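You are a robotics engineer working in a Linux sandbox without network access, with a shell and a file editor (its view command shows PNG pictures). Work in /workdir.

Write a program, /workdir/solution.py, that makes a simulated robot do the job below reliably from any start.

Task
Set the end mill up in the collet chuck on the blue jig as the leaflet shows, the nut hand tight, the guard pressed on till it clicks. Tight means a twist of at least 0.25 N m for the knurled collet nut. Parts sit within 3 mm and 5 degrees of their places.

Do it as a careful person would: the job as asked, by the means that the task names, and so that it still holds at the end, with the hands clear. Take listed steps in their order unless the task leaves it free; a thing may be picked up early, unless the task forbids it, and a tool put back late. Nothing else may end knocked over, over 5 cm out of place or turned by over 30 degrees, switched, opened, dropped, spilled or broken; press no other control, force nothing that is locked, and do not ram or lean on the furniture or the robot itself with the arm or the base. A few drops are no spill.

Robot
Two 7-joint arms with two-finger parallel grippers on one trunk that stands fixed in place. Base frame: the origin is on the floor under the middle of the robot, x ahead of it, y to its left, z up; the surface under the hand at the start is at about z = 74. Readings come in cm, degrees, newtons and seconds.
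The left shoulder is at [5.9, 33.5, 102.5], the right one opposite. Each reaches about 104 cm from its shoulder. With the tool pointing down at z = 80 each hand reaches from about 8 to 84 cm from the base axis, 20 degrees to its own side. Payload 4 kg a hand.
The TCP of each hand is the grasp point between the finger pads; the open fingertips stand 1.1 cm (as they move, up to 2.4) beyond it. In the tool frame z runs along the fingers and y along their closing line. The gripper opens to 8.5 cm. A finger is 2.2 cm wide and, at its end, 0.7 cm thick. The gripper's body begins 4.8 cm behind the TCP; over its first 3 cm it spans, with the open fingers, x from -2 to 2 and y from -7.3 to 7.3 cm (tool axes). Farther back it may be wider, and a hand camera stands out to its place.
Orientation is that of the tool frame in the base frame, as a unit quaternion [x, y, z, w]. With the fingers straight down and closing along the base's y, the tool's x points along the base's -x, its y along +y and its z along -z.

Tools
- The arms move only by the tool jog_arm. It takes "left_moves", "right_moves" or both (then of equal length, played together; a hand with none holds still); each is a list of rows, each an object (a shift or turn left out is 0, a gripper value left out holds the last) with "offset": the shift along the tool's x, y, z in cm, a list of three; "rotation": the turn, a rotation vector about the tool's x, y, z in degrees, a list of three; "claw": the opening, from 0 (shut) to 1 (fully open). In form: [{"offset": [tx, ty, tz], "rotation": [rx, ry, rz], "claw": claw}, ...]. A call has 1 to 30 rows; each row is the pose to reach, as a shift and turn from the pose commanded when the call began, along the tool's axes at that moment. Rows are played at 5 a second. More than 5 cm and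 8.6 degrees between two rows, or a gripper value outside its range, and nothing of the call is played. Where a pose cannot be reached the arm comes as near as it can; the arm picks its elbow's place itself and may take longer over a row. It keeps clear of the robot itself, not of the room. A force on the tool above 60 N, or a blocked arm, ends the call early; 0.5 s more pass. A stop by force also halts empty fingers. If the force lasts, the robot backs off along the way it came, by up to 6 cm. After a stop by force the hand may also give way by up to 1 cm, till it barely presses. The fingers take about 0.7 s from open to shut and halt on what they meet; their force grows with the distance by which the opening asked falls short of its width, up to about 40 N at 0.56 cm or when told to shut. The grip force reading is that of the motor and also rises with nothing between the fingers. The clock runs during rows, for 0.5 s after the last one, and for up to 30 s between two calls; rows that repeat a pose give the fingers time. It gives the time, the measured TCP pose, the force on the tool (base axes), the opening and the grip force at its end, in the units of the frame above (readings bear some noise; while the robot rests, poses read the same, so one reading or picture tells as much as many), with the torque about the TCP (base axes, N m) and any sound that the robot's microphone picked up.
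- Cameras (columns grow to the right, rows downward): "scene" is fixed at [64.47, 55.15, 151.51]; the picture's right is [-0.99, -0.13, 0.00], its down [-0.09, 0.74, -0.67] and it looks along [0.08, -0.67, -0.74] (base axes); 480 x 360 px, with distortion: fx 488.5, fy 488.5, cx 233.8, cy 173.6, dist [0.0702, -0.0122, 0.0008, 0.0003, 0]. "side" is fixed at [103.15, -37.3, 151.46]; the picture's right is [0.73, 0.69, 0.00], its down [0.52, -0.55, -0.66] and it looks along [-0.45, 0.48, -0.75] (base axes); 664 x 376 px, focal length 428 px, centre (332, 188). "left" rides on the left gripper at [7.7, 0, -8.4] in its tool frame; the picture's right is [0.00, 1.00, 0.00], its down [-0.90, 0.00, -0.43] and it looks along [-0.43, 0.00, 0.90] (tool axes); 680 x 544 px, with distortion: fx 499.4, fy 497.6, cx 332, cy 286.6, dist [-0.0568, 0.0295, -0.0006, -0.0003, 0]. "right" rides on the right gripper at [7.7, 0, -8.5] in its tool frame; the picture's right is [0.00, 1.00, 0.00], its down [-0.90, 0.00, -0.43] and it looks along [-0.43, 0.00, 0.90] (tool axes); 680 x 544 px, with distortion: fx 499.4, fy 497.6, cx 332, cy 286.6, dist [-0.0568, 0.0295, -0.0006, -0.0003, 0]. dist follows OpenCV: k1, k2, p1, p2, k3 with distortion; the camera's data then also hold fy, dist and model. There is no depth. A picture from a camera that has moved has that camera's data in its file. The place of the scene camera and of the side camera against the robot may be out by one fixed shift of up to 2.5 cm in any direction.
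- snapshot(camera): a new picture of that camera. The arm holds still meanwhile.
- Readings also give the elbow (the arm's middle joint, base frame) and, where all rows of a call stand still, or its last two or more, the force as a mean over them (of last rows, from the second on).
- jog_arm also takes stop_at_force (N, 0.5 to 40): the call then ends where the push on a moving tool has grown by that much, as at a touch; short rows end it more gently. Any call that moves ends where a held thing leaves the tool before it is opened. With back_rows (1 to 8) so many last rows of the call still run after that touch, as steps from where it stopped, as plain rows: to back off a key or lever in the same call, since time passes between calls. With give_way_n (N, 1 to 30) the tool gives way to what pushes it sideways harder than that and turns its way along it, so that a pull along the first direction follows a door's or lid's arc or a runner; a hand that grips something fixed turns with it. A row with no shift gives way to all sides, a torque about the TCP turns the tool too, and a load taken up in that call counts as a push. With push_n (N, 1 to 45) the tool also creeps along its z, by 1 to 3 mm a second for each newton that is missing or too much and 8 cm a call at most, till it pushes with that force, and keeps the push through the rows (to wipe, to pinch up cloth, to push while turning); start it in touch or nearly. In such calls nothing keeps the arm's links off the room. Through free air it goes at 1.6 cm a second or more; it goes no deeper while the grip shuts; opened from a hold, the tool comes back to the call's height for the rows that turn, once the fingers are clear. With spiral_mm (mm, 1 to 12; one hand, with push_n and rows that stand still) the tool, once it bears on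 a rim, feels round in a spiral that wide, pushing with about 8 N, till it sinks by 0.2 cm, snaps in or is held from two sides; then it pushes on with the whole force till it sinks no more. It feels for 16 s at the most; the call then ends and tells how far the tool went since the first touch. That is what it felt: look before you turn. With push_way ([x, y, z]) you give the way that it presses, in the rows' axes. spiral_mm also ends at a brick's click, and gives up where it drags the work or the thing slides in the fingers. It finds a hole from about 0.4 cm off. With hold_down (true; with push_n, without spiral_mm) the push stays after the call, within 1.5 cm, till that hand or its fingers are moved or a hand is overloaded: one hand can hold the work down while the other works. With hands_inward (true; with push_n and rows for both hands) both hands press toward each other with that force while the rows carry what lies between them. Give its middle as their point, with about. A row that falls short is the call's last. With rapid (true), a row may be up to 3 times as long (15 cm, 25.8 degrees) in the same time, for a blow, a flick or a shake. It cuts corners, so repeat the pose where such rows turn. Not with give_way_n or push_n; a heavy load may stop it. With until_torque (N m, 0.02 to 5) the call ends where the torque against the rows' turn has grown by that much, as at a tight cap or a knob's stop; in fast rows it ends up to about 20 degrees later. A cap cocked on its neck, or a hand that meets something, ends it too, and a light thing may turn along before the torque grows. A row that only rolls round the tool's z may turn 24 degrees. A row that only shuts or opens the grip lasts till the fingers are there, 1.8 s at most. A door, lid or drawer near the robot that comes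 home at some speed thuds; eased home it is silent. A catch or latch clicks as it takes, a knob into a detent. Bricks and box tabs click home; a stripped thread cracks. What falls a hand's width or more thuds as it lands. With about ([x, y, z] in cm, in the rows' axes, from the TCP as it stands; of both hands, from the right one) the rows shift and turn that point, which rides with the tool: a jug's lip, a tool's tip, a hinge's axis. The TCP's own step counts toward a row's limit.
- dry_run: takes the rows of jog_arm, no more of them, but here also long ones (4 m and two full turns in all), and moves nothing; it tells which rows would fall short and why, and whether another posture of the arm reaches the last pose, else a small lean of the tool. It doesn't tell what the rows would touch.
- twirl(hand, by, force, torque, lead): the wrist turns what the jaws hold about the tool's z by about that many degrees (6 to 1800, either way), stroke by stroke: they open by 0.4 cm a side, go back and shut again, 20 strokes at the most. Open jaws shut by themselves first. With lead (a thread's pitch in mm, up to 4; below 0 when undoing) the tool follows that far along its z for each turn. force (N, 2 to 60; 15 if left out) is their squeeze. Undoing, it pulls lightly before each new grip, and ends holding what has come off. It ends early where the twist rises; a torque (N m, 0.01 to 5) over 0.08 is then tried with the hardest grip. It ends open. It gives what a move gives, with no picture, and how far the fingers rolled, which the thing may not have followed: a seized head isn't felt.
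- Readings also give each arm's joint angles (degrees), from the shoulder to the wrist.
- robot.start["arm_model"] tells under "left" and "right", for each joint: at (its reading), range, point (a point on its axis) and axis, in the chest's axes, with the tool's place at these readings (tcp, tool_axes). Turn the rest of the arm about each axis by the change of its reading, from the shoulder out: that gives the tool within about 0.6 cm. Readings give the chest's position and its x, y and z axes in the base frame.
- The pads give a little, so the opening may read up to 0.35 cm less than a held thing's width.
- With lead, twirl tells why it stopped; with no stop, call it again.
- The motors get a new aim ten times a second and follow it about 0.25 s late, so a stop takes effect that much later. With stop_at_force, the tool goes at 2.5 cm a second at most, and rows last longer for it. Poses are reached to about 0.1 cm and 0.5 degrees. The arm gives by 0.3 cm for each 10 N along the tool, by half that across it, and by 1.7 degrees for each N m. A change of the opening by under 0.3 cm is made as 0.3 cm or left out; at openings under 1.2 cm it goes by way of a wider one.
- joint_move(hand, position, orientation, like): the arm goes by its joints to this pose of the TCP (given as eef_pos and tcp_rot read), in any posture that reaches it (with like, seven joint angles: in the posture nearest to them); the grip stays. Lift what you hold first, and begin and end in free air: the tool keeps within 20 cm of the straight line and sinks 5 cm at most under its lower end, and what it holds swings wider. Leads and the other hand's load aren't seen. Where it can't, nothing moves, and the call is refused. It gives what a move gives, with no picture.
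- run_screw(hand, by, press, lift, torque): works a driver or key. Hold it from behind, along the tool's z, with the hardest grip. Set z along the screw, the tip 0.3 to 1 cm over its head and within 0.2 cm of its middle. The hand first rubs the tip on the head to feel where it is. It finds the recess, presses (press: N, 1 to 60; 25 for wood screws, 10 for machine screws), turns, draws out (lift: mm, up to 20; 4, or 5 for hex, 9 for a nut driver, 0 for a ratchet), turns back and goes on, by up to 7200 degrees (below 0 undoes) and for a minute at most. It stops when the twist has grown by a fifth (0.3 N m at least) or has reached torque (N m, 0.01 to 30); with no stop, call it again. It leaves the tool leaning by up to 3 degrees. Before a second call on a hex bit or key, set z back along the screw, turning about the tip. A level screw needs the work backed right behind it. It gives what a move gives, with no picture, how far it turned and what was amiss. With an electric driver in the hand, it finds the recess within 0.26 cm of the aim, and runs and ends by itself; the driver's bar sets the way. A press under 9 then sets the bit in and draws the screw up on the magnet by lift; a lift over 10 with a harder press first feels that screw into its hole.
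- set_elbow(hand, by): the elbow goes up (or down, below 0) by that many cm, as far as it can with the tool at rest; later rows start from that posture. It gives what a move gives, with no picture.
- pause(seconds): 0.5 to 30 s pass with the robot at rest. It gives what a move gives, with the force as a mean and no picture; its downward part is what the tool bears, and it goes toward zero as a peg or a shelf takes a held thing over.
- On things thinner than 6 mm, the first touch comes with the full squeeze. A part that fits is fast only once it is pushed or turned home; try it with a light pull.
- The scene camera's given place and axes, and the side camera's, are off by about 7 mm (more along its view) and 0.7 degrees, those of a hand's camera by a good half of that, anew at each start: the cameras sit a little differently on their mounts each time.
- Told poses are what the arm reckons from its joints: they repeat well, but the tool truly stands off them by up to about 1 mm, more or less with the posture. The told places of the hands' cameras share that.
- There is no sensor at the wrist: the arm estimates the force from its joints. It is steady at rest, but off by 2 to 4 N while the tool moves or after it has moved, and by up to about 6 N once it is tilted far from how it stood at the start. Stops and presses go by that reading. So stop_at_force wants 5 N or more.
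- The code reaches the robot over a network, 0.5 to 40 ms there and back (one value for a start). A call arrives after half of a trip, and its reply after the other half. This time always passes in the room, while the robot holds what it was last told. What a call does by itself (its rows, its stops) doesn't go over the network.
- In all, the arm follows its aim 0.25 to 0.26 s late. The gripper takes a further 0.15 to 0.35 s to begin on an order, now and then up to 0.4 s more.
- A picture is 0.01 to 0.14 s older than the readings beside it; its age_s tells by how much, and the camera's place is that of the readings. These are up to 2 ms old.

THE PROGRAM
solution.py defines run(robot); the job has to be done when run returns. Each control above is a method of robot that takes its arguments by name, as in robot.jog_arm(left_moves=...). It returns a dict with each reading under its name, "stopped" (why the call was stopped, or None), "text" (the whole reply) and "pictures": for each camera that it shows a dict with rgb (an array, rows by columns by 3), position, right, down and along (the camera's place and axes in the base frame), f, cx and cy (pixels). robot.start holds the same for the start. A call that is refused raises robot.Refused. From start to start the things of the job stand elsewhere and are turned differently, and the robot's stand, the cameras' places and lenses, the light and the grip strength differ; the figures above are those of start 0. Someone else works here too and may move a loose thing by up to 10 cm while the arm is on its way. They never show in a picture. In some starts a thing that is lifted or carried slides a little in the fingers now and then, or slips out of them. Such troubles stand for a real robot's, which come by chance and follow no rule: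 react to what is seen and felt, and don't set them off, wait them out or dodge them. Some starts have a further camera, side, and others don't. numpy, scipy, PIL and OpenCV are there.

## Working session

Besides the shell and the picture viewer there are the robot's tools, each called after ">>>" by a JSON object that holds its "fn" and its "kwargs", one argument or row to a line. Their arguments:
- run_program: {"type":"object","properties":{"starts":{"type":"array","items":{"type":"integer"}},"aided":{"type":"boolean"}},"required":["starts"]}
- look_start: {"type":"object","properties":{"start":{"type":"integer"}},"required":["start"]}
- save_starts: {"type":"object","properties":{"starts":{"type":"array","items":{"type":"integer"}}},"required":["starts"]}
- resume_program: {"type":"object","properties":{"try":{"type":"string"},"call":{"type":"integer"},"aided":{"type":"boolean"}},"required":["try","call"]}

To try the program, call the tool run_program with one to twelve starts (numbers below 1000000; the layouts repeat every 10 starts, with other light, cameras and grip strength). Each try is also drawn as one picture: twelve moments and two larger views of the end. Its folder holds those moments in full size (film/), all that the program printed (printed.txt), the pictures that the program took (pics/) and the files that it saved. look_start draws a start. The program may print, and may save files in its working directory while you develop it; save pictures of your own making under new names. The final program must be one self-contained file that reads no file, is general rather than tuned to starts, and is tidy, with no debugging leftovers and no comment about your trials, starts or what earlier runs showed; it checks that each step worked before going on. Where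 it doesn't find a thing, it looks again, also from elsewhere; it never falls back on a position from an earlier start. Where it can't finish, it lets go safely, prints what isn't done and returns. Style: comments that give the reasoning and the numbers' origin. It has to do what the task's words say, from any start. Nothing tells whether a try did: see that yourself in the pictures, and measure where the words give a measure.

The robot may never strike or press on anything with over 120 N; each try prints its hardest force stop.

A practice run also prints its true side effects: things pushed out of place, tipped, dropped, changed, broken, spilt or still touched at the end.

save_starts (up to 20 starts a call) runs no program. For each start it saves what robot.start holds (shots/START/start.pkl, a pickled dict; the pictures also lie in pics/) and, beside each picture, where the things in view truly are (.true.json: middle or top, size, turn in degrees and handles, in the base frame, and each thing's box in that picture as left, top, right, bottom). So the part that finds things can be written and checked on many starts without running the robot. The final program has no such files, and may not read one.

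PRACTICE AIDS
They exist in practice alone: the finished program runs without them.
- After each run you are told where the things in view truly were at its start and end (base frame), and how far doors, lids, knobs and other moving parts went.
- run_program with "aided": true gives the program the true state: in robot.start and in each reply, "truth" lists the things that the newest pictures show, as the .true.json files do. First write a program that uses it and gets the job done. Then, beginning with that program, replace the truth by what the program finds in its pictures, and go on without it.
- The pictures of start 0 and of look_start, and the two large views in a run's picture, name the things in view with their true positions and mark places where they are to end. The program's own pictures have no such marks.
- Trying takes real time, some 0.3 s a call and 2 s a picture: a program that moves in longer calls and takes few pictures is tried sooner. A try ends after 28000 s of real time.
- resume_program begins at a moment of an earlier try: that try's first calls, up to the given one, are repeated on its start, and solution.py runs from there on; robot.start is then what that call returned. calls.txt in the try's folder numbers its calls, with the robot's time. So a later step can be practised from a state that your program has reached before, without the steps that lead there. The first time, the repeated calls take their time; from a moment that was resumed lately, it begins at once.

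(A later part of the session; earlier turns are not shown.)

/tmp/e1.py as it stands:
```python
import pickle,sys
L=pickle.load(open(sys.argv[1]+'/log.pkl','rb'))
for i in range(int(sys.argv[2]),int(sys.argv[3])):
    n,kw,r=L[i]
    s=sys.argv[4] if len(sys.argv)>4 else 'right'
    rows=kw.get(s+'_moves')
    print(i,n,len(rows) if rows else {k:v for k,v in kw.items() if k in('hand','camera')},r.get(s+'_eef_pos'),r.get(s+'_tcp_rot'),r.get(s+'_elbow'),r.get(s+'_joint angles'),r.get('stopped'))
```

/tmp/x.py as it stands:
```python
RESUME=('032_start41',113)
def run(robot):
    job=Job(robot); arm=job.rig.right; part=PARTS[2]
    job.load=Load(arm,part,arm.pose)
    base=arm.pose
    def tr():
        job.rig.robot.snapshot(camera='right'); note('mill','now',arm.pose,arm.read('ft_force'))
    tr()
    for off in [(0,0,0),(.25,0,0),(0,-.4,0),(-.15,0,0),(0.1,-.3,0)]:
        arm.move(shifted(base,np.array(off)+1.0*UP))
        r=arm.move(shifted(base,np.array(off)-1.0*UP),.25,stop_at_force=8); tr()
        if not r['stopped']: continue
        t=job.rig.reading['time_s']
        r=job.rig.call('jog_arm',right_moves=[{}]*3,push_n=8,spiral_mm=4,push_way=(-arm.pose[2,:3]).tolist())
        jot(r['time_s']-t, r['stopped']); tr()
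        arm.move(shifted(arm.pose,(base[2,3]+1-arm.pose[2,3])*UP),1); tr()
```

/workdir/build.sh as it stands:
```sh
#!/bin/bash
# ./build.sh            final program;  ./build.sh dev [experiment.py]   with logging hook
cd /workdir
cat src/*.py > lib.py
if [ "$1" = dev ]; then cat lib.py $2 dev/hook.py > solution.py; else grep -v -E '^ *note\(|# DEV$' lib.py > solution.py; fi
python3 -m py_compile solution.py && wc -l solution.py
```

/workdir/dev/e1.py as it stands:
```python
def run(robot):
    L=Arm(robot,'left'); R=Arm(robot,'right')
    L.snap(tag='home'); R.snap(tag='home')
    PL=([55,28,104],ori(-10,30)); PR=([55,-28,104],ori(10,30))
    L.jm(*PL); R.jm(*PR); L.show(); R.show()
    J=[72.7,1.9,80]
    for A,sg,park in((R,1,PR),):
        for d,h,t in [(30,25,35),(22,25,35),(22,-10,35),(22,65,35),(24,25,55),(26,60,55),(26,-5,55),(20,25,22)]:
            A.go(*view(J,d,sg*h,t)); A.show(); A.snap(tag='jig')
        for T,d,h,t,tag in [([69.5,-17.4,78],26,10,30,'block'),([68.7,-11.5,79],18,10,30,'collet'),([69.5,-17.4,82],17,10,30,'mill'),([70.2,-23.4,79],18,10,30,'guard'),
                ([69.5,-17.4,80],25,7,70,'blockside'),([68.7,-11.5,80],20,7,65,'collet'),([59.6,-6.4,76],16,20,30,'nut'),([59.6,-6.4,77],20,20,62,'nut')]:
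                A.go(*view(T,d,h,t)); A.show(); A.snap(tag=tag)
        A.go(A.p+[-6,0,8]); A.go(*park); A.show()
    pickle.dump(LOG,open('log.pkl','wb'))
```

```bash
cd /workdir && cat src/50_arm.py; cat dev/hook.py
```

```text
# --------------------------------------------------------------------------- the arms

OPEN = 8.5
WALL = 50                       # an elbow that is 52 cm out to the side meets the wall at the table's end
ELBOW_OUT = 44                  # so postures keep it within this


def viewpoint(target, distance, axes):
    """The tool pose with these axes at which the hand's camera looks at target from that distance."""
    return frame(target - axes @ apply(CAMERA, (0, 0, distance)), axes)


class Arm:
    def __init__(self, rig, side):
        self.rig, self.side = rig, side
        self.outward = 1 if side == "left" else -1      # the sign of y on this arm's side
        self.mount = np.eye(4)                          # how the camera sits off its told place
        model = rig.reading["arm_model"][side]
        points = np.array(model["point"], float)
        self.shoulder = points[1] + rig.reading["chest position"]
        self.limits = np.array(model["range"], float)
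        self.signs = np.array([-self.outward, 1, self.outward, 1, self.outward, 1, self.outward])
        self.upper, self.fore, self.hand = np.linalg.norm(
            np.diff([points[1], points[3], points[5], model["tcp"]], axis=0), axis=1)

    def read(self, name):
        return np.array(self.rig.reading[f"{self.side}_{name}"], float)

    @property
    def pose(self):
        return frame(self.read("eef_pos"), Rotation.from_quat(self.read("tcp_rot")).as_matrix())

    @property
    def gap(self):
        return float(self.read("finger_gap"))

    @property
    def body(self):
        return Body(hand_shape(round(self.gap, 2)), self.pose)

    @property
    def other(self):
        return self.rig.right if self is self.rig.left else self.rig.left

    def postures(self, pose):
        """Sets of joint angles that reach a tool pose, and how awkward each is (inf: not to be taken).

        With all joints at zero the arm points straight up, the tool's x backward, and the axes are
        z y z y z y z; the arms' angles are mirror images. So shoulder and wrist are Euler angles,
        and the elbow is free on a circle about the line between them. The wrist stays bent the
        way it is at the start: turning it over swings the tool wide.
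        """
        wrist = pose[:3, 3] - self.hand * pose[:3, 2] - self.shoulder
        span = np.linalg.norm(wrist)
        cosine = (span ** 2 - self.upper ** 2 - self.fore ** 2) / (2 * self.upper * self.fore)
        if abs(cosine) > 0.96:                          # all but stretched, or folded
            return np.full((1, 7), np.nan), np.full(1, np.inf)
        bend, way = np.degrees(np.arccos(cosine)), wrist / span
        along = (span ** 2 + self.upper ** 2 - self.fore ** 2) / (2 * span)
        swivel = np.arange(-10, 100, 5.0)               # from elbow on top to elbow out at the side
        top = unit(UP - way[2] * way) * np.sqrt(self.upper ** 2 - along ** 2)
        elbows = along * way + Rotation.from_rotvec(np.outer(-self.outward * swivel, way), degrees=True).apply(top)
        z, y = unit(elbows), unit(np.cross(elbows, wrist))
        upper = Rotation.from_matrix(np.stack([np.cross(y, z), y, z], -1))
        hand = (upper * Rotation.from_euler("y", bend, degrees=True)).inv() * Rotation.from_matrix(
            pose[:3, :3] * [-1, -1, 1])
        angles = self.signs * np.c_[upper.as_euler("ZYZ", degrees=True), np.full(len(swivel), bend),
                                    hand.as_euler("ZYZ", degrees=True)]
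        room = np.minimum(angles - self.limits[:, 0], self.limits[:, 1] - angles).min(1)
        sideways = self.outward * (elbows[:, 1] + self.shoulder[1])
        cost = (((swivel - 30) / 30) ** 2 + (angles[:, 4] / 120) ** 2
                + (np.maximum(35 - angles[:, 5], 0) / 12) ** 2      # a straight wrist jams
                + (max(32 - bend, 0) / 8) ** 2                      # a straight elbow leaves no reach to spare
                + (np.maximum(30 - room, 0) / 12) ** 2)
        cost[(room < 6) | (sideways > ELBOW_OUT) | (sideways < 20)] = np.inf
        return angles, cost

    def strain(self, pose):
        return self.postures(pose)[1].min()

    def reached(self, joints):
        """The tool pose at these joint angles, within about a cm."""
        angles = joints * self.signs
        upper = Rotation.from_euler("ZYZ", angles[:3], degrees=True).as_matrix()
        fore = upper @ rotation([0, angles[3], 0])
        hand = fore @ Rotation.from_euler("ZYZ", angles[4:], degrees=True).as_matrix()
        return frame(self.shoulder + self.upper * upper[:, 2] + self.fore * fore[:, 2] + self.hand * hand[:, 2],
                     hand * [-1, -1, 1])

    def route(self, start, goal, joints, skin, obstacles, straight):
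        """The lowest clear way up from start, across, and down to goal, or None.

        Across is a straight line or else an even turn of all joints. Gives the two upper corners
        and the joints at the second.
        """
        shares = np.linspace(0, 1, 15)
        for height in np.arange(min(start[2, 3], goal[2, 3]), TABLE + 42, 1.5):
            first, last = (shifted(end, max(height - end[2, 3], 0) * UP) for end in (start, goal))
            angles, _ = self.postures(first)
            leaving = angles[abs(angles - joints).sum(1).argmin()] if height > start[2, 3] else joints
            angles, cost = self.postures(last)
            # The elbow stays about where it is on the way down, so its place has to suit the goal too.
            cost = cost + (abs(angles - leaving).max(1) / 100) ** 2 + np.minimum(self.postures(goal)[1], 30)
            if not np.isfinite(cost).any():
                continue
            arriving = angles[cost.argmin()]
            way = [between(first, last, share) for share in shares]
            if not straight:
                direct, way = way, [self.reached(leaving + share * (arriving - leaving)) for share in shares]
                # joint_move refuses ways that sink 5 cm or stray 20 cm.
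                if (min(pose[2, 3] for pose in way) < min(first[2, 3], last[2, 3]) - 3.5
                        or max(apart(*pair)[0] for pair in zip(way, direct)) > 17):
                    continue
            if distances(np.vstack([apply(pose, skin) for pose in way]), obstacles).min() > (1.5 if straight else 4):
                return first, last, arriving
        return None

    def ways(self, goal, skin, obstacles, loaded):
        """The clear ways to a pose, the simplest first; each is a list of legs (stop, straight, route)."""
        def through(stops, straight):
            pose, joints, legs = self.pose, self.read("joint angles"), []
            for stop in stops:
                route = self.route(pose, stop, joints, skin, obstacles, straight)
                if route is None:
                    return
                pose, joints = stop, route[2]
                legs.append((stop, straight, route))
            yield legs

        # Jogs go straight but let the elbow drift, so they serve for carrying and for short ways.
        distance, angle = apart(self.pose, goal)
        if angle < 70 and loaded or angle < 15 and distance < 12:
            yield from through([goal], True)
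        # Large turns of the hand are made at a hub: high up and near the shoulder.
        hub = np.array([56, 22 * self.outward, TABLE + 36])
        over, under = (frame(hub, tool_axes(-15 * self.outward, 20, under)) for under in (False, True))
        for before, after in (([], []), ([frame(hub, self.pose[:3, :3])], [frame(hub, goal[:3, :3])])):
            for stops in ([], [over], [under], [over, under], [under, over]):
                yield from through([*before, *stops, *after, goal], False)
        yield from through([goal], True)

    def travel(self, goal, obstacles, load=None):
        """Takes the hand, with a load (a Body in the tool frame), over the obstacles to a pose; tells whether it got there."""
        skin = hand_shape(round(self.gap, 1)).skin
        if load is not None:
            skin = np.vstack([skin, apply(load.pose, load.shape.skin)])
        for legs in self.ways(goal, skin, obstacles, load is not None):
            with contextlib.suppress(Trouble):                  # refused: then it is the next way
                return all(self.follow(*leg) for leg in legs) and apart(self.pose, goal)[0] < 0.6
        return False

    def follow(self, stop, straight, route):
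        first, last, joints = route
        if not self.arrive(first):
            return False
        if straight:
            return self.arrive(last) and self.arrive(stop)
        reply = self.rig.call("joint_move", hand=self.side, position=last[:3, 3].tolist(), like=joints.tolist(),
                              orientation=Rotation.from_matrix(last[:3, :3]).as_quat().tolist())
        return not reply["stopped"] and self.arrive(stop)

    def arrive(self, pose):
        """Goes straight to a pose unless it is there already; tells whether it got there."""
        distance, angle = apart(self.pose, pose)
        return distance < 0.25 and angle < 1.5 or not self.move(pose)["stopped"]

    def play(self, poses, **options):
        """One jog through absolute poses."""
        rows = [{"offset": step[:3, 3].tolist(), "rotation": turn_of(step[:3, :3]).tolist()}
                for step in inverse(self.pose) @ np.array(poses)]
        return self.rig.call("jog_arm", **{f"{self.side}_moves": rows}, **options)

    def leeway(self):
        """How much farther out the elbow may go; where that is little, it is first drawn in."""
        if self.outward * self.read("elbow")[1] > ELBOW_OUT + 1:
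            with contextlib.suppress(Trouble):
                self.rig.call("set_elbow", hand=self.side, by=3)
        return max(WALL - self.outward * self.read("elbow")[1], 3)

    def move(self, pose, step=3.0, **options):
        """Goes straight to a pose in rows of step cm; gives the reply of the last call."""
        while True:
            leeway = self.leeway()
            distance, angle = apart(self.pose, pose)
            count = int(max(distance / step, angle / 7)) + 1
            # In a jog the elbow may drift by as much as the wrist goes, so a long way is taken in stretches.
            rows = min(count, 30, int(np.ceil(count * leeway / (distance + self.hand * np.radians(angle) + 0.01))))
            poses = [between(self.pose, pose, (row + 1) / count) for row in range(rows)]
            reply = self.play(poses, **options)
            distance, angle = apart(self.pose, poses[-1])
            if rows == count or reply["stopped"] or distance > 1 or angle > 3:
                return reply

    def open(self, gap):
        return self.rig.call("jog_arm", **{f"{self.side}_moves": [{"claw": float(np.clip(gap / OPEN, 0, 1))}] * 3})

    def clear_view(self):
        """Opens the jaws, which otherwise stand in the camera's way."""
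        if self.gap < OPEN - 0.3:
            self.open(OPEN)

    def look(self):
        picture = self.rig.robot.snapshot(camera=self.side)["pictures"][self.side]
        view = View(picture, self.side, [self.body, self.other.body])
        view.pose = view.told @ self.mount
        return view


class Rig:
    """The robot with its latest readings."""

    def __init__(self, robot):
        self.robot, self.reading = robot, robot.start
        self.arms = self.left, self.right = Arm(self, "left"), Arm(self, "right")
        self.clicks = 0                                 # how many the microphone has picked up

    def call(self, name, **arguments):
        try:
            self.reading = getattr(self.robot, name)(**arguments)
        except self.robot.Refused as refusal:
            raise Trouble(f"{name} was refused ({refusal})") from refusal
        self.clicks += bool(re.search("heard.*(snap|click)", self.reading["text"]))
        if "outside" in (self.reading["stopped"] or ""):
            raise Trouble("an arm has met something in the room")
        return self.reading


# ---- development hook (not part of the final program)
import pickle, traceback
np.set_printoptions(suppress=True, precision=2, linewidth=200)
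import builtins
_NOTES = open('notes.txt', 'w')
def jot(*a, **k): builtins.print(*a, file=_NOTES, flush=True)
def print(*a, **k): jot('**', *a); builtins.print(f'[{len(TAP.log)-1}]', *a)
class Tap:
    def __init__(s, robot):
        s._r = robot; s.Refused = robot.Refused; s.start = robot.start; s.log = [('start', {}, robot.start)]; s.truth = {}; s.states = {}
        s._t(robot.start)
    def _t(s, rep):
        T = rep.get('truth')
        if T:
            for t in (T['things'] if isinstance(T, dict) else T): s.truth[t['name'].split()[-1]] = t
    def __getattr__(s, name):
        def f(**kw):
            try: rep = getattr(s._r, name)(**kw)
            except s.Refused as e:
                s.log.append((name, kw, {'refused': str(e)})); jot('   >> REFUSED', name, e); raise
            s.log.append((name, kw, rep)); s._t(rep); s.states[len(s.log)-1] = state()
            extra = [l.split('; the commanded')[0] for l in rep['text'].split('\n') if l and not l.startswith(('left_', 'right_', 'time_s', 'chest', 'left joints', 'right joints', 'stops so far'))]
            if extra and name != 'snapshot': jot('   >>', len(s.log) - 1, extra)
            return rep
        return f
    def save(s):
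        out = []
        for n, kw, rep in s.log:
            rep = dict(rep)
            if n == 'snapshot' or n == 'start':
                rep['pictures'] = {k: dict(v, rgb=cv2.imencode('.png', np.asarray(v['rgb']))[1]) for k, v in rep['pictures'].items()}
            out.append((n, kw, rep))
        pickle.dump(out, open('log.pkl', 'wb')); pickle.dump(s.states, open('states.pkl', 'wb'))
import time as _time
_t0 = _time.time()
def note(*w):
    def f(x):
        if isinstance(x, np.ndarray) and x.shape == (4, 4):
            return f"@{x[:3,3]} yaw {heading_of(x[:3,0]):.1f} axis {np.degrees(x[:2,2]).round(1) if x[2,2] > .9 else x[:3,2]}"
        return f"{x:.2f}" if isinstance(x, (float, np.floating)) else str(x)
    T = [TAP.truth[k] for k in w[:2] if isinstance(k, str) and k in TAP.truth]
    jot(f"[{len(TAP.log)-1} {_time.time()-_t0:.0f}s]", *map(f, w), *[f"  T {t['centre']} {t['yaw']} {t['tilt']} {t['foot_top_z']}" for t in T], flush=True)
JOB = None
_init = Job.__init__
def _new(self, robot):
    global JOB
    _init(self, robot); JOB = self
    if globals().get('RESUME'): restore(self, *RESUME)
Job.__init__ = _new
def state():
    if JOB is None: return None
    d = {k: (v.copy() if hasattr(v, 'copy') else v) for k, v in JOB.__dict__.items() if k not in ('rig', 'things', 'load') and not callable(v)}
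    return d, {k: b.pose for k, b in JOB.things.items()}, [a.mount for a in JOB.rig.arms]
def restore(job, n, call):
    import glob
    d, things, mounts = pickle.load(open(f'/workdir/runs/{n}/states.pkl', 'rb'))[call]
    job.__dict__.update(d); job.things = {k: Body(globals()[k.upper()], p) for k, p in things.items()}
    for a, m in zip(job.rig.arms, mounts): a.mount = m
_run = run
def run(robot):
    global TAP
    if 'arm_model' not in robot.start: robot.start['arm_model'] = pickle.load(open('/workdir/shots/0/start.pkl', 'rb'))['arm_model']
    TAP = Tap(robot)
    if 'left_eef_pos' not in robot.start: TAP.start = dict(robot.pause(seconds=0.5), arm_model=robot.start['arm_model'])
    try: _run(TAP)
    finally: TAP.save()
```

```bash
cd /workdir && echo "RESUME=('036_start61',268)" > /tmp/x.py; ./build.sh dev /tmp/x.py; python3 /tmp/e1.py 036_start61 260 275
```

```text
1743 solution.py
Traceback (most recent call last):
  File "/tmp/e1.py", line 2, in <module>
    L=pickle.load(open(sys.argv[1]+'/log.pkl','rb'))
                  ~~~~^^^^^^^^^^^^^^^^^^^^^^^^^^^^^
FileNotFoundError: [Errno 2] No such file or directory: '036_start61/log.pkl'
```

>>> {"fn": "resume_program", "kwargs": {
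  "try": "036_start61",
  "call": 268,
  "aided": true
}}

```text
start 61: the program ran to its end; ended at 1139 s after 174 calls; force stops 0; side effects: none; picture: runs/037_start61/film.png
truly, at the start (base frame, cm): taper holder middle [73.4, 25.2, 81.8], turned -70.0 degrees; collet middle [69.5, -16.3, 77.3], turned -78.0 degrees; long end mill middle [70.7, -22.2, 78.8], turned -78.0 degrees; knurled collet nut middle [57.8, -5.0, 75.3], turned -102.0 degrees; tip guard middle [71.9, -28.1, 77.2], turned -78.0 degrees; collet block middle [70.7, -22.2, 75.3], turned -78.0 degrees; holder stand middle [73.4, 25.2, 78.4], turned -105.0 degrees
truly, at the end (base frame, cm): taper holder middle [73.0, 2.0, 81.8], turned -89.0 degrees; collet middle [73.0, 2.1, 87.1], turned 122.0 degrees; long end mill middle [73.0, 2.1, 89.6], turned -54.0 degrees; knurled collet nut middle [73.0, 2.0, 88.1], turned -81.0 degrees; tip guard middle [73.0, 2.1, 92.7], turned -67.0 degrees; holder stand middle [73.3, 25.2, 78.4], turned -105.0 degrees; collet block middle [70.6, -22.2, 75.3], turned -79.0 degrees; leaflet middle [96.0, 15.3, 87.3], turned -96.0 degrees
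[174] Done.
```

```bash
cd /workdir && cut -c1-220 runs/037_start61/notes.txt | head -70
```

```text
[2 337s] block surveyed 0.43 @[ 69.09 -14.36  74.01] yaw 101.8 axis [-0.  0.]   T [70.6, -22.2, 75.3] -78.0 0 [74.0, 76.6]
[5 353s] nut candidate 0.90 [57.86 -4.96 75.27] [0. 0. 1.]   T [57.8, -5.0, 75.3] -102.0 0 [74.0, 76.6]
[5 353s] nut candidate 0.36 [66.86 -1.18 76.64] [0.99 0.01 0.17]   T [57.8, -5.0, 75.3] -102.0 0 [74.0, 76.6]
[5 353s] nut candidate 0.33 [69.51 -1.71 76.54] [ 0.99 -0.    0.17]   T [57.8, -5.0, 75.3] -102.0 0 [74.0, 76.6]
[8 361s] stand surveyed 0.08 @[ 72.69 -18.24  74.  ] yaw 11.2 axis [-0.  0.]   T [73.3, 25.2, 78.4] -105.0 0 [74.0, 82.8]
[8 361s] block surveyed 0.49 @[ 69.64 -16.98  73.99] yaw 101.8 axis [ 0. -0.]   T [70.6, -22.2, 75.3] -78.0 0 [74.0, 76.6]
[15 375s] nut candidate 0.89 [57.86 -4.92 75.28] [ 0. -0.  1.]   T [57.8, -5.0, 75.3] -102.0 0 [74.0, 76.6]
[15 375s] nut candidate 0.12 [60.84 -6.43 76.03] [-0.84  0.53 -0.  ]   T [57.8, -5.0, 75.3] -102.0 0 [74.0, 76.6]
[15 375s] nut candidate 0.10 [54.74 -3.6  76.06] [-0.91  0.41  0.  ]   T [57.8, -5.0, 75.3] -102.0 0 [74.0, 76.6]
[15 375s] nut found 0.89 @[57.85 -4.92 76.57] yaw -8.4 axis [ 0. -0.] [57.86 -4.92 75.27] False   T [57.8, -5.0, 75.3] -102.0 0 [74.0, 76.6]
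[15 390s] plan 8.17 right 11.59 @[57.35 -5.02 76.86] yaw 11.6 axis [ 0.41  0.08 -0.91] then @[72.76  1.6  90.04] yaw 60.0 axis [ 0.21  0.37 -0.91]
[21 405s] stand surveyed 0.24 @[71.27 -8.95 74.  ] yaw 0.1 axis [0. 0.]   T [73.3, 25.2, 78.4] -105.0 0 [74.0, 82.8]
[21 406s] block surveyed 0.49 @[70.68  4.53 74.  ] yaw 90.2 axis [-0.  0.]   T [70.6, -22.2, 75.3] -78.0 0 [74.0, 76.6]
[21 406s] nut measured 0.91 @[57.86 -4.92 76.66] yaw -5.6 axis [ 0. -0.]   T [57.8, -5.0, 75.3] -102.0 0 [74.0, 76.6]
[21 418s] plan 8.16 right 14.39 @[57.37 -5.05 76.94] yaw 14.4 axis [ 0.41  0.11 -0.91] then @[72.76  1.6  90.04] yaw 60.0 axis [ 0.21  0.37 -0.91]
[27 427s] nut measured 0.90 @[57.85 -4.93 76.75] yaw -8.4 axis [ 0. -0.]   T [57.8, -5.0, 75.3] -102.0 0 [74.0, 76.6]
[30 429s] nut gap 4.22   T [57.8, -4.9, 75.3] -102.0 0 [74.0, 76.6]
[36 438s] nut held 0.81 @[73.    1.91 98.49] yaw 39.5 axis [0.2 0.9] [72.99  1.87 95.89] expected [73.03  1.95 95.94]   T [73.1, 2.0, 97.1] -57.0 0 [95.8, 98.4]
   >> 39 ['stopped in row 7 (right hand): the force on the tool changed by as much as was asked']
[39 446s] nut lowered @[73.01  1.98 89.91] yaw 40.1 axis [0.1 0.2] to go [ 0.   -0.06  0.25] [-2.1  0.3  0.8]   T [73.1, 2.1, 88.6] -56.0 0 [87.2, 89.9]
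[46 454s] nut inspected 0.81 @[73.03  2.04 89.86] yaw -0.0 axis [-0.4 -0.4] [ 0.02 -0.01  0.09]   T [73.0, 2.0, 88.5] -57.0 0 [87.2, 89.8]
[54 467s] stroke 90.41 False -15.41 0.26 4.11 31.80 [-0.4 -4.5 -0.3]
[59 476s] stroke 180.55 False -15.15 0.24 4.07 31.80 [-1.3 -2.9  3.1]
[64 485s] stroke 270.94 False -15.38 0.23 4.07 31.90 [-3.1 -4.4  0.1]
[69 494s] stroke 361.93 False -15.99 0.24 4.07 31.90 [-0.8 -3.5 -0.5]
[74 503s] stroke 451.87 False -14.94 0.04 4.07 32.00 [-0.6 -3.3 -1.4]
[79 514s] stroke 541.75 False -14.88 0.19 4.07 32.00 [-3.9 -3.1 -2.5]
[84 523s] stroke 632.18 False -15.43 0.12 4.07 31.50 [-2.2 -3.3 -1.5]
[89 535s] stroke 723.01 False -15.83 0.13 4.07 31.70 [ 0.1 -4.2 -0.3]
[94 545s] stroke 813.01 False -15.00 0.09 4.07 31.50 [-1.  -3.4 -0.3]
[99 555s] stroke 903.21 False -15.20 0.12 4.03 31.80 [ 0.2 -3.1 -0.8]
[104 566s] stroke 993.98 False -15.77 0.37 4.03 31.20 [-1.1 -4.5 -1.7]
[109 579s] stroke 1084.68 False -15.70 0.12 4.03 31.50 [-0.9 -3.4 -0.9]
   >> 114 ['stopped in row 5 (right hand): the torque grew by the amount asked']
[114 586s] stroke 1105.92 True 53.76 -0.16 4.07 31.90 [-2.5  0.6 -0.6]
   >> 118 ['stopped in row 6 (right hand): the torque grew by the amount asked']
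[118 592s] stroke 1131.12 True 49.80 -0.14 4.11 31.50 [-0.8 -0.4 -1.2]
   >> 122 ['stopped in row 6 (right hand): the torque grew by the amount asked']
[122 597s] stroke 1157.81 True 48.31 0.00 4.11 31.90 [-1.1 -1.2 -1. ]
[130 606s] nut inspected 0.80 @[73.02  2.05 89.4 ] yaw -0.0 axis [-0.3 -0.3] [0.   0.   0.09]   T [73.0, 2.0, 88.1] -81.0 0 [86.8, 89.4]
[130 613s] plan 7.85 right 40.00 @[ 71.44 -28.42  79.7 ] yaw 40.0 axis [ 0.32  0.27 -0.91] then @[72.62  1.58 95.3 ] yaw 50.0 axis [ 0.27  0.32 -0.91]
   >> REFUSED joint_move it found no way there; nothing moved
[135 627s] stand surveyed 0.06 @[ 67.65 -20.15  74.  ] yaw 11.4 axis [-0. -0.]   T [73.3, 25.2, 78.4] -105.0 0 [74.0, 82.8]
[135 628s] block surveyed 0.95 @[ 70.65 -22.12  73.91] yaw 101.8 axis [-0. -0.]   T [70.6, -22.2, 75.3] -78.0 0 [74.0, 76.6]
[135 628s] block measured 0.95 @[ 70.65 -22.12  73.89] yaw -78.2 axis [ 0. -0.]   T [70.6, -22.2, 75.3] -78.0 0 [74.0, 76.6]
[135 628s] guard measured 0.80 @[ 71.86 -28.03  78.89] yaw 0.0 axis [ 0. -0.]   T [71.9, -28.1, 77.2] -78.0 0 [75.4, 79.0]
[135 636s] plan 7.86 right 40.03 @[ 71.4  -28.42  79.73] yaw 40.0 axis [ 0.32  0.27 -0.91] then @[72.62  1.58 95.3 ] yaw 50.0 axis [ 0.27  0.32 -0.91]
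[139 642s] block measured 0.94 @[ 70.62 -22.14  73.87] yaw -78.2 axis [-0. -0.]   T [70.6, -22.2, 75.3] -78.0 0 [74.0, 76.6]
[139 642s] guard measured 0.85 @[ 71.82 -28.07  78.86] yaw 0.0 axis [-0. -0.]   T [71.9, -28.1, 77.2] -78.0 0 [75.4, 79.0]
[142 645s] guard gap 1.81   T [71.8, -28.0, 77.2] -78.0 0 [75.4, 79.0]
[149 653s] guard held 0.75 @[72.91  1.85 99.66] yaw 9.9 axis [-0.8 -1.1] [72.96  1.92 96.06] expected [72.93  1.88 95.98]   T [72.9, 2.0, 97.9] -68.0 0 [96.1, 99.7]
[152 659s] guard lowered @[73.03  1.99 94.66] yaw 10.1 axis [-0.3  0.1] to go [ 0.02 -0.06  0.3 ] [-1.6  1.1  2.7]   T [73.1, 2.0, 92.8] -68.0 1 [91.0, 94.6]
[159 668s] guard inspected 0.78 @[73.05  2.07 94.66] yaw -0.0 axis [-0.2 -0.6] [0.04 0.02 0.19]   T [73.1, 2.1, 92.8] -67.0 0 [91.0, 94.6]
   >> 165 ['heard: snap']
[165 676s] guard pressed [ 0.04  0.03 -0.21] [-2.5 -1.7 17.6]   T [73.1, 2.1, 92.7] -67.0 1 [90.9, 94.5]
[172 683s] guard inspected 0.78 @[73.05  2.09 94.54] yaw -0.0 axis [ 0.1 -0.5] [0.03 0.05 0.07]   T [73.0, 2.1, 92.7] -67.0 0 [90.9, 94.5]
** Done.
```

View /workdir/runs/037_start61/film.png

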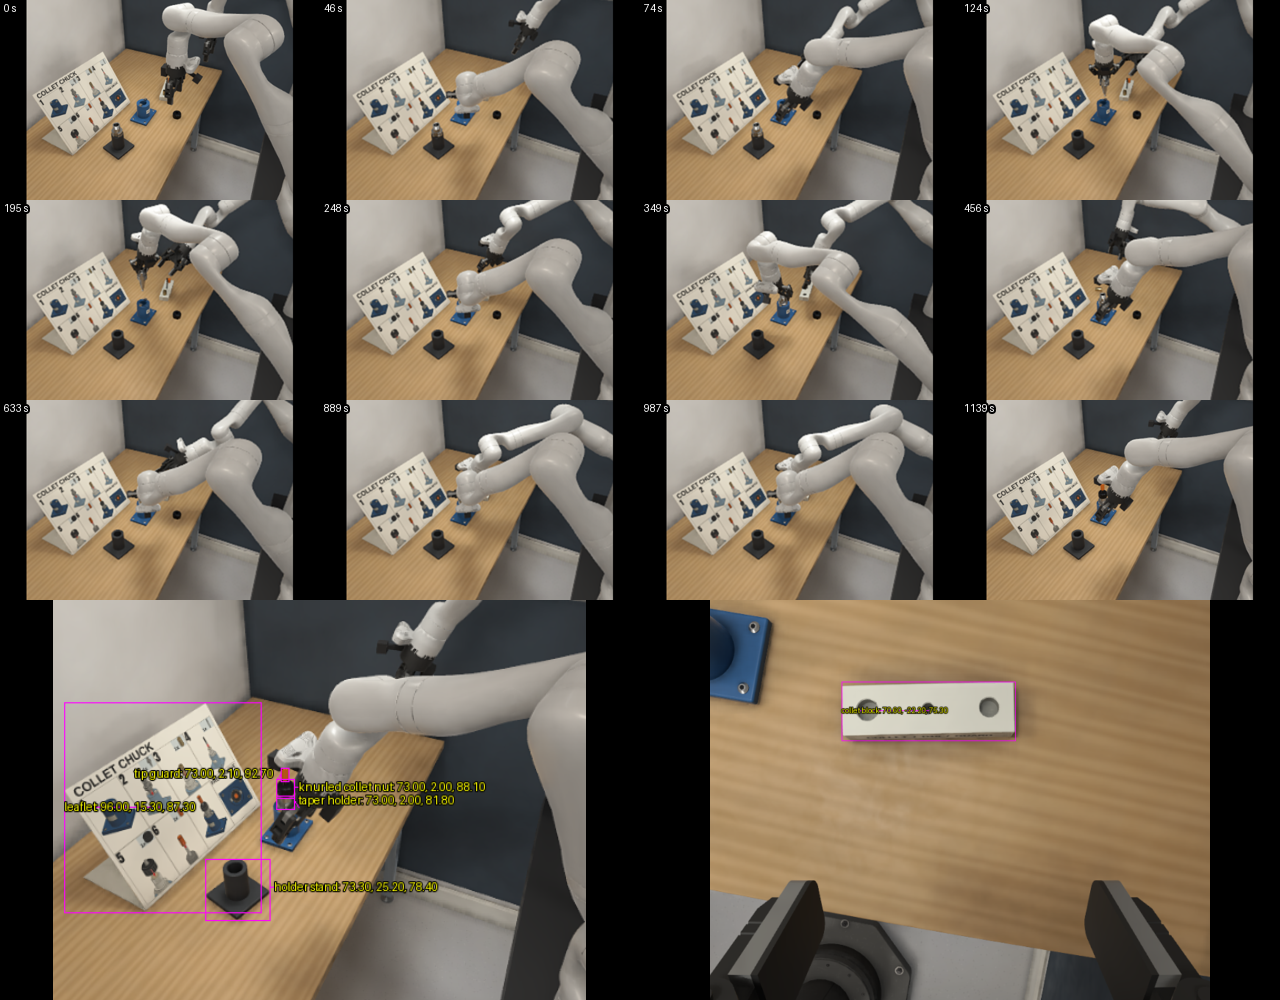

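```bash
cd /workdir && sed -n '255,275p' runs/036_start61/calls.txt | cut -c1-200; wc -l runs/036_start61/calls.txt; python3 /tmp/e1.py runs/036_start61 258 272; grep -n "nut" runs/036_start61/notes.txt | head -20 | cut -c1-200
```

```text
255 713.2 s jog_arm
256 717.6 s jog_arm
257 717.6 s snapshot
258 718.4 s jog_arm
259 720.5 s jog_arm
260 722.3 s jog_arm
261 724.9 s jog_arm
262 726.2 s jog_arm
263 727.5 s jog_arm
264 729.0 s jog_arm
265 730.9 s jog_arm
266 733.4 s pause
267 733.4 s snapshot
268 734.3 s jog_arm
269 738.1 s joint_move
270 743.6 s joint_move
271 748.3 s joint_move
272 749.4 s jog_arm
273 749.5 s snapshot
274 749.5 s snapshot
275 755.3 s joint_move
758 runs/036_start61/calls.txt
258 snapshot {'camera': 'left'} None None None None None
259 jog_arm {} [57.98, -26.97, 102.02] [0.972, 0.087, 0.216, -0.019] [19.11, -42.99, 141.19] [-34.6, 23.8, -55.8, 98.6, 30.7, 45.1, -21.9] None
260 jog_arm {} [57.98, -26.97, 102.02] [0.972, 0.087, 0.216, -0.019] [19.11, -42.99, 141.19] [-34.6, 23.8, -55.8, 98.6, 30.7, 45.1, -21.9] None
261 jog_arm {} [57.98, -26.96, 102.02] [0.972, 0.087, 0.216, -0.019] [19.11, -42.99, 141.19] [-34.6, 23.8, -55.8, 98.6, 30.7, 45.1, -21.9] None
262 jog_arm {} [57.98, -26.96, 102.02] [0.972, 0.087, 0.216, -0.019] [19.11, -42.99, 141.19] [-34.6, 23.8, -55.8, 98.6, 30.7, 45.1, -21.9] None
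263 jog_arm {} [57.98, -26.96, 102.03] [0.972, 0.087, 0.216, -0.019] [19.11, -42.99, 141.19] [-34.6, 23.8, -55.8, 98.6, 30.7, 45.1, -21.9] None
264 jog_arm {} [57.98, -26.96, 102.02] [0.972, 0.087, 0.216, -0.019] [19.11, -42.99, 141.19] [-34.6, 23.8, -55.8, 98.6, 30.7, 45.1, -21.9] None
265 jog_arm {} [57.98, -26.97, 102.02] [0.972, 0.087, 0.216, -0.019] [19.11, -42.99, 141.19] [-34.6, 23.8, -55.8, 98.6, 30.7, 45.1, -21.9] None
266 jog_arm {} [57.98, -26.97, 102.02] [0.972, 0.087, 0.216, -0.019] [19.11, -42.99, 141.19] [-34.6, 23.8, -55.8, 98.6, 30.7, 45.1, -21.9] None
267 pause {} [57.98, -26.97, 102.02] [0.972, 0.087, 0.216, -0.019] [19.11, -42.99, 141.19] [-34.6, 23.8, -55.8, 98.6, 30.7, 45.1, -21.9] None
268 snapshot {'camera': 'right'} None None None None None
269 jog_arm {} [57.98, -26.97, 102.02] [0.972, 0.087, 0.216, -0.019] [19.11, -42.99, 141.19] [-34.6, 23.8, -55.8, 98.6, 30.7, 45.1, -21.9] None
270 joint_move {'hand': 'left'} [57.98, -26.97, 102.02] [0.972, 0.087, 0.216, -0.019] [19.11, -42.99, 141.19] [-34.6, 23.8, -55.8, 98.6, 30.7, 45.1, -21.9] None
271 joint_move {'hand': 'right'} [65.95, -1.21, 95.88] [0.866, 0.192, 0.451, -0.097] [35.69, -36.22, 132.11] [-4.7, 46.0, -54.8, 106.7, 124.6, 38.4, -106.4] None
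4:[2 16s] nut surveyed 0.81 @[58.22 -4.48 76.53] yaw -2.8 axis [-0. -0.]   T [57.8, -5.0, 75.3] -102.0 0 [74.0, 76.6]
7:[4 33s] nut surveyed 0.87 @[57.71 -4.92 76.63] yaw -0.0 axis [ 0. -0.]   T [57.8, -5.0, 75.3] -102.0 0 [74.0, 76.6]
12:[37 139s] nut surveyed 0.31 @[93.55 31.88 76.6 ] yaw -2.8 axis [ 0. -0.]   T [57.8, -5.0, 75.3] -102.0 0 [74.0, 76.6]
27:[69 276s] nut surveyed 0.46 @[89.46  1.06 76.59] yaw 0.0 axis [0. 0.]   T [57.8, -5.0, 75.3] -102.0 0 [74.0, 76.6]
37:[97 404s] nut surveyed 0.18 @[75.47 -3.   76.59] yaw 5.7 axis [-0.  0.]   T [57.8, -5.0, 75.3] -102.0 0 [74.0, 76.6]
52:[120 491s] nut surveyed 0.88 @[57.83 -4.82 76.62] yaw -2.8 axis [0. 0.]   T [57.8, -5.0, 75.3] -102.0 0 [74.0, 76.6]
58:[125 528s] nut surveyed 0.42 @[89.77  1.36 76.6 ] yaw 2.8 axis [ 0. -0.]   T [57.8, -5.0, 75.3] -102.0 0 [74.0, 76.6]
62:[135 578s] nut surveyed 0.32 @[88.22  0.67 76.6 ] yaw -0.0 axis [-0. -0.]   T [57.8, -5.0, 75.3] -102.0 0 [74.0, 76.6]
68:[144 649s] nut surveyed 0.26 @[88.63  1.83 76.6 ] yaw 5.6 axis [-0. -0.]   T [57.8, -5.0, 75.3] -102.0 0 [74.0, 76.6]
74:[150 684s] nut surveyed 0.41 @[89.42  1.11 76.6 ] yaw -2.8 axis [ 0. -0.]   T [57.8, -5.0, 75.3] -102.0 0 [74.0, 76.6]
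80:[156 719s] nut surveyed 0.30 @[75.96 -2.84 76.6 ] yaw 0.0 axis [-0.  0.]   T [57.8, -5.0, 75.3] -102.0 0 [74.0, 76.6]
87:[168 793s] nut surveyed 0.25 @[76.68 -3.36 76.6 ] yaw -5.6 axis [ 0. -0.]   T [57.8, -5.0, 75.3] -102.0 0 [74.0, 76.6]
99:[199 924s] nut surveyed 0.23 @[70.19 -3.12 76.6 ] yaw -2.7 axis [-0.  0.]   T [57.8, -5.0, 75.3] -102.0 0 [74.0, 76.6]
114:[240 1084s] nut surveyed 0.90 @[57.82 -4.91 76.68] yaw 5.6 axis [0. 0.]   T [57.8, -5.0, 75.3] -102.0 0 [74.0, 76.6]
115:[240 1084s] nut measured 0.90 @[57.83 -4.9  76.73] yaw 8.4 axis [0. 0.]   T [57.8, -5.0, 75.3] -102.0 0 [74.0, 76.6]
117:[243 1109s] nut measured 0.04 @[57.85 -4.53 76.73] yaw 11.2 axis [0. 0.]   T [60.9, -0.1, 75.3] -100.0 0 [74.0, 76.6]
119:** To put the nut in place: the nut is no longer where it was.
122:[247 1119s] nut surveyed 0.90 @[60.97 -0.11 76.63] yaw 5.6 axis [-0. -0.]   T [60.9, -0.1, 75.3] -100.0 0 [74.0, 76.6]
126:[255 1158s] nut surveyed 0.91 @[60.92 -0.05 76.72] yaw -2.8 axis [ 0. -0.]   T [60.9, -0.1, 75.3] -100.0 0 [74.0, 76.6]
127:[255 1158s] nut measured 0.90 @[60.92 -0.06 76.8 ] yaw -2.8 axis [ 0. -0.]   T [60.9, -0.1, 75.3] -100.0 0 [74.0, 76.6]
```

```bash
cd /workdir && cat dev/x_drop3.py; python3 /tmp/e1.py runs/036_start64 580 592 | cut -c1-160; sed -n '578,592p' runs/036_start64/calls.txt; grep -n "^\[5[6-9][0-9]\|^\*\*" runs/036_start64/notes.txt | cut -c1-220 | tail -40
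```

```text
# each part is dropped once over the chuck, a little off
_line = Job.line_up
DROPPED=set(globals().get('SPARE',()))
def _dropline(self, seat):
    arm,part,held,_=self.load
    if part.name not in DROPPED:
        DROPPED.add(part.name); rng=np.random.default_rng()
        off=rng.uniform(.15,.9)*level(rng.uniform(0,360))+rng.uniform(0,1.5)*UP
        self.carry(shifted(hover(part,seat),off)); self.check_hold()
        arm.open(part.width+1.5); arm.open(0); self.rig.call('pause',seconds=2); arm.other.look(); note(part.name,'DROPPED',off)
        self.check_hold()
    return _line(self, seat)
Job.line_up=_dropline
580 jog_arm 2 [64.27, -17.51, 94.82] [0.972, 0.102, 0.213, -0.021] [31.9, -41.7, 134.5] [-16.9, 41.2, -56.0, 90.7, 54.8, 48.8, -44.8] None
581 jog_arm 2 [66.67, -12.3, 96.07] [0.952, 0.216, 0.212, -0.05] [35.31, -41.61, 131.39] [-14.7, 47.4, -61.8, 81.6, 54.1, 53.2, -29.1] None
582 jog_arm 2 [69.18, -7.02, 97.27] [0.92, 0.329, 0.202, -0.072] [38.99, -39.2, 127.91] [-9.1, 53.6, -65.3, 68.5, 52.0, 60.2, -11.2] None
583 jog_arm 2 [71.73, -1.85, 98.55] [0.873, 0.439, 0.191, -0.095] [42.1, -34.69, 124.09] [-1.1, 59.9, -68.1, 50.9, 50.0, 69.3, 8.8] None
584 jog_arm 1 [72.88, 0.74, 99.2] [0.845, 0.488, 0.189, -0.112] [43.2, -31.41, 122.01] [3.9, 63.1, -69.3, 39.7, 48.9, 74.6, 19.5] None
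585 jog_arm 3 [72.89, 0.73, 99.22] [0.845, 0.488, 0.189, -0.112] [43.4, -31.49, 121.79] [3.8, 63.5, -70.8, 39.7, 50.5, 75.0, 19.0] None
586 jog_arm 3 [72.89, 0.73, 99.21] [0.845, 0.488, 0.189, -0.112] [43.4, -31.49, 121.79] [3.8, 63.5, -70.8, 39.7, 50.5, 75.0, 19.0] None
587 pause {} [72.89, 0.73, 99.21] [0.845, 0.488, 0.189, -0.112] [43.4, -31.49, 121.79] [3.8, 63.5, -70.8, 39.7, 50.5, 75.0, 19.0] None
588 snapshot {'camera': 'left'} None None None None None
589 jog_arm 1 [72.91, 0.68, 101.94] [0.845, 0.487, 0.189, -0.111] [42.91, -30.41, 122.6] [5.5, 62.2, -70.6, 34.9, 49.6, 78.8, 20.7] None
590 joint_move {'hand': 'right'} [66.03, -1.28, 101.87] [0.866, 0.193, 0.451, -0.1] [32.21, -37.1, 135.1] [-7.2, 39.9, -57.9, 102.9, 110.0, 34.3, -93.7] None
591 jog_arm 3 [65.9, -1.17, 95.9] [0.865, 0.193, 0.452, -0.1] [36.4, -37.11, 131.29] [-6.1, 47.5, -57.5, 106.9, 124.9, 40.0, -105.0] None
578 1825.2 s snapshot
579 1826.5 s jog_arm
580 1832.9 s joint_move
581 1834.1 s jog_arm
582 1836.2 s jog_arm
583 1836.2 s snapshot
584 1836.4 s snapshot
585 1841.9 s joint_move
586 1842.8 s jog_arm
587 1847.9 s joint_move
588 1848.0 s snapshot
589 1853.7 s joint_move
590 1854.9 s jog_arm
591 1854.9 s snapshot
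592 1861.0 s jog_arm
22:** To put the holder in place: the holder slipped out of the fingers.
49:** To put the collet in place: the collet slipped out of the fingers.
98:** To put the collet in place: the collet slipped out of the fingers.
210:** To put the collet in place: the collet slipped out of the fingers.
233:** To put the collet in place: the collet slipped out of the fingers.
280:** To put the collet in place: the left arm does not get to [73.  3. 95.].
323:** To put the mill in place: the mill slipped out of the fingers.
344:[560 2316s] mill lowered @[73.06  2.02 94.09] yaw 10.1 axis [-0.3  0.1] to go [-0.02 -0.02  0.2 ] [-3.5  0.9  2. ]   T [73.0, 2.0, 89.7] -83.0 0 [85.2, 94.1]
345:[567 2329s] mill inspected 0.48 @[73.07  1.98 94.12] yaw -180.0 axis [-0.5 -0.8] [-0.01 -0.06  0.13]   T [73.0, 2.0, 89.6] -83.0 0 [85.2, 94.1]
346:[567 2339s] plan 8.76 right -2.81 @[ 61.7  -22.63  76.91] yaw -2.8 axis [ 0.42 -0.02 -0.91] then @[72.83  1.59 90.02] yaw 60.0 axis [ 0.21  0.37 -0.91]
347:[570 2348s] stand surveyed 0.17 @[ 71.97 -23.5   74.  ] yaw 83.0 axis [0. 0.]   T [71.7, 22.3, 78.4] -124.0 0 [74.0, 82.8]
348:[570 2348s] block surveyed 0.94 @[ 69.87 -19.42  73.9 ] yaw 82.7 axis [ 0. -0.]   T [69.7, -19.4, 75.3] -97.0 0 [74.0, 76.6]
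349:[570 2349s] nut surveyed 0.90 @[ 62.26 -22.71  76.72] yaw 5.6 axis [ 0. -0.]   T [62.1, -22.7, 75.3] -81.0 0 [74.0, 76.6]
350:[570 2349s] nut measured 0.90 @[ 62.26 -22.7   76.8 ] yaw 8.4 axis [ 0. -0.]   T [62.1, -22.7, 75.3] -81.0 0 [74.0, 76.6]
351:[570 2360s] plan 8.77 right -1.60 @[ 61.75 -22.69  77.08] yaw -1.6 axis [ 0.42 -0.01 -0.91] then @[72.83  1.59 90.02] yaw 60.0 axis [ 0.21  0.37 -0.91]
352:[574 2370s] nut measured 0.86 @[ 62.22 -22.75  76.8 ] yaw 5.6 axis [ 0. -0.]   T [62.1, -22.7, 75.3] -81.0 0 [74.0, 76.6]
353:[577 2374s] nut gap 4.12   T [62.1, -22.7, 75.3] -80.0 0 [74.0, 76.6]
354:[588 2389s] nut DROPPED [ 0.1  -0.86  0.31]   T [73.0, 1.4, 93.0] -7.0 57 [90.1, 95.9]
355:[588 2389s] nut slipped @[72.89  0.73 99.21] yaw 59.9 axis [ 0.21  0.37 -0.9 ]   T [73.0, 1.4, 93.0] -7.0 57 [90.1, 95.9]
356:[588 2389s] 
357:** To put the nut in place: the nut slipped out of the fingers.
358:[594 2399s] nut inspected 0.20 @[73.48  1.88 93.77] yaw -180.0 axis [0.6 1.5] [ 0.39 -0.15  4.03]   T [73.0, 1.4, 93.0] -7.0 57 [90.1, 95.9]
359:[598 2409s] stand surveyed 0.35 @[89.02  0.93 74.  ] yaw 79.3 axis [0. 0.]   T [71.7, 22.3, 78.4] -124.0 0 [74.0, 82.8]
360:[598 2410s] block surveyed 0.49 @[ 70.78 -11.98  73.96] yaw 82.8 axis [ 0. -0.]   T [69.7, -19.4, 75.3] -97.0 0 [74.0, 76.6]
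431:** To find the nut: the nut is not to be seen.
502:** To find the nut: the nut is not to be seen.
574:** To find the nut: the nut is not to be seen.
645:** To find the nut: the nut is not to be seen.
646:** Not done: find the nut, put the nut in place, tighten the nut, put the guard in place, press the guard on.
```

```bash
cd /workdir && for s in 49 51 53 54 55; do echo $s $(grep "mill inspected" runs/035_start$s/notes.txt | cut -c1-20) refused-before: $(sed '/mill inspected/q' runs/035_start$s/notes.txt | grep -c REFUSED) $(grep -c '^\*\*' runs/035_start$s/notes.txt); done; head -5 runs/035_start49/calls.txt
```

```text
49 [123 554s] mill insp refused-before: 0 1
51 [123 553s] mill insp refused-before: 0 1
53 [115 533s] mill insp refused-before: 0 1
54 [120 522s] mill insp refused-before: 0 1
55 [123 545s] mill insp refused-before: 0 1
1 10.3 s joint_move
2 10.3 s snapshot
3 22.1 s joint_move
4 22.2 s snapshot
5 25.5 s joint_move
```

```bash
cd /workdir && sed -i 's|        off=rng.uniform(.15,.9)\*level(rng.uniform(0,360))+rng.uniform(0,1.5)\*UP|        off=np.array(OFF[part.name]) if part.name in globals().get("OFF",{}) else rng.uniform(.15,.9)*level(rng.uniform(0,360))+rng.uniform(0,1.5)*UP|' dev/x_drop3.py && (echo "RESUME=('035_start53',115); SPARE=('guard',); OFF={'nut':(0.1,-0.86,0.31)}"; cat dev/x_drop3.py) > /tmp/x.py; ./build.sh dev /tmp/x.py; sed -n '113,116p' runs/035_start53/calls.txt
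```

```text
1756 solution.py
113 279.0 s jog_arm
114 279.0 s snapshot
115 279.1 s snapshot
116 294.9 s joint_move
```

>>> {"fn": "resume_program", "kwargs": {
  "try": "035_start53",
  "call": 115,
  "aided": true
}}

```text
start 53: the program ran to its end; ended at 739 s after 193 calls; force stops 0; side effects: none; picture: runs/038_start53/film.png
truly, at the start (base frame, cm): taper holder middle [59.3, 8.9, 81.8], turned -52.0 degrees; collet middle [75.5, -14.8, 77.3], turned -99.0 degrees; long end mill middle [74.6, -20.7, 78.8], turned -99.0 degrees; knurled collet nut middle [65.1, -7.9, 75.3], turned -117.0 degrees; tip guard middle [73.6, -26.6, 77.2], turned -99.0 degrees; holder stand middle [59.3, 8.9, 78.4], turned -87.0 degrees
truly, at the end (base frame, cm): taper holder middle [73.0, 2.0, 81.8], turned -88.0 degrees; collet middle [73.0, 2.1, 87.1], turned -101.0 degrees; long end mill middle [73.0, 2.0, 89.6], turned -95.0 degrees; knurled collet nut middle [73.0, 2.0, 88.1], turned -138.0 degrees; tip guard middle [73.0, 2.0, 92.7], turned -99.0 degrees; holder stand middle [59.3, 9.0, 78.4], turned -87.0 degrees; collet block middle [74.5, -20.7, 75.3], turned -99.0 degrees
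[21] To put the nut in place: the nut slipped out of the fingers.
[193] Done.
```

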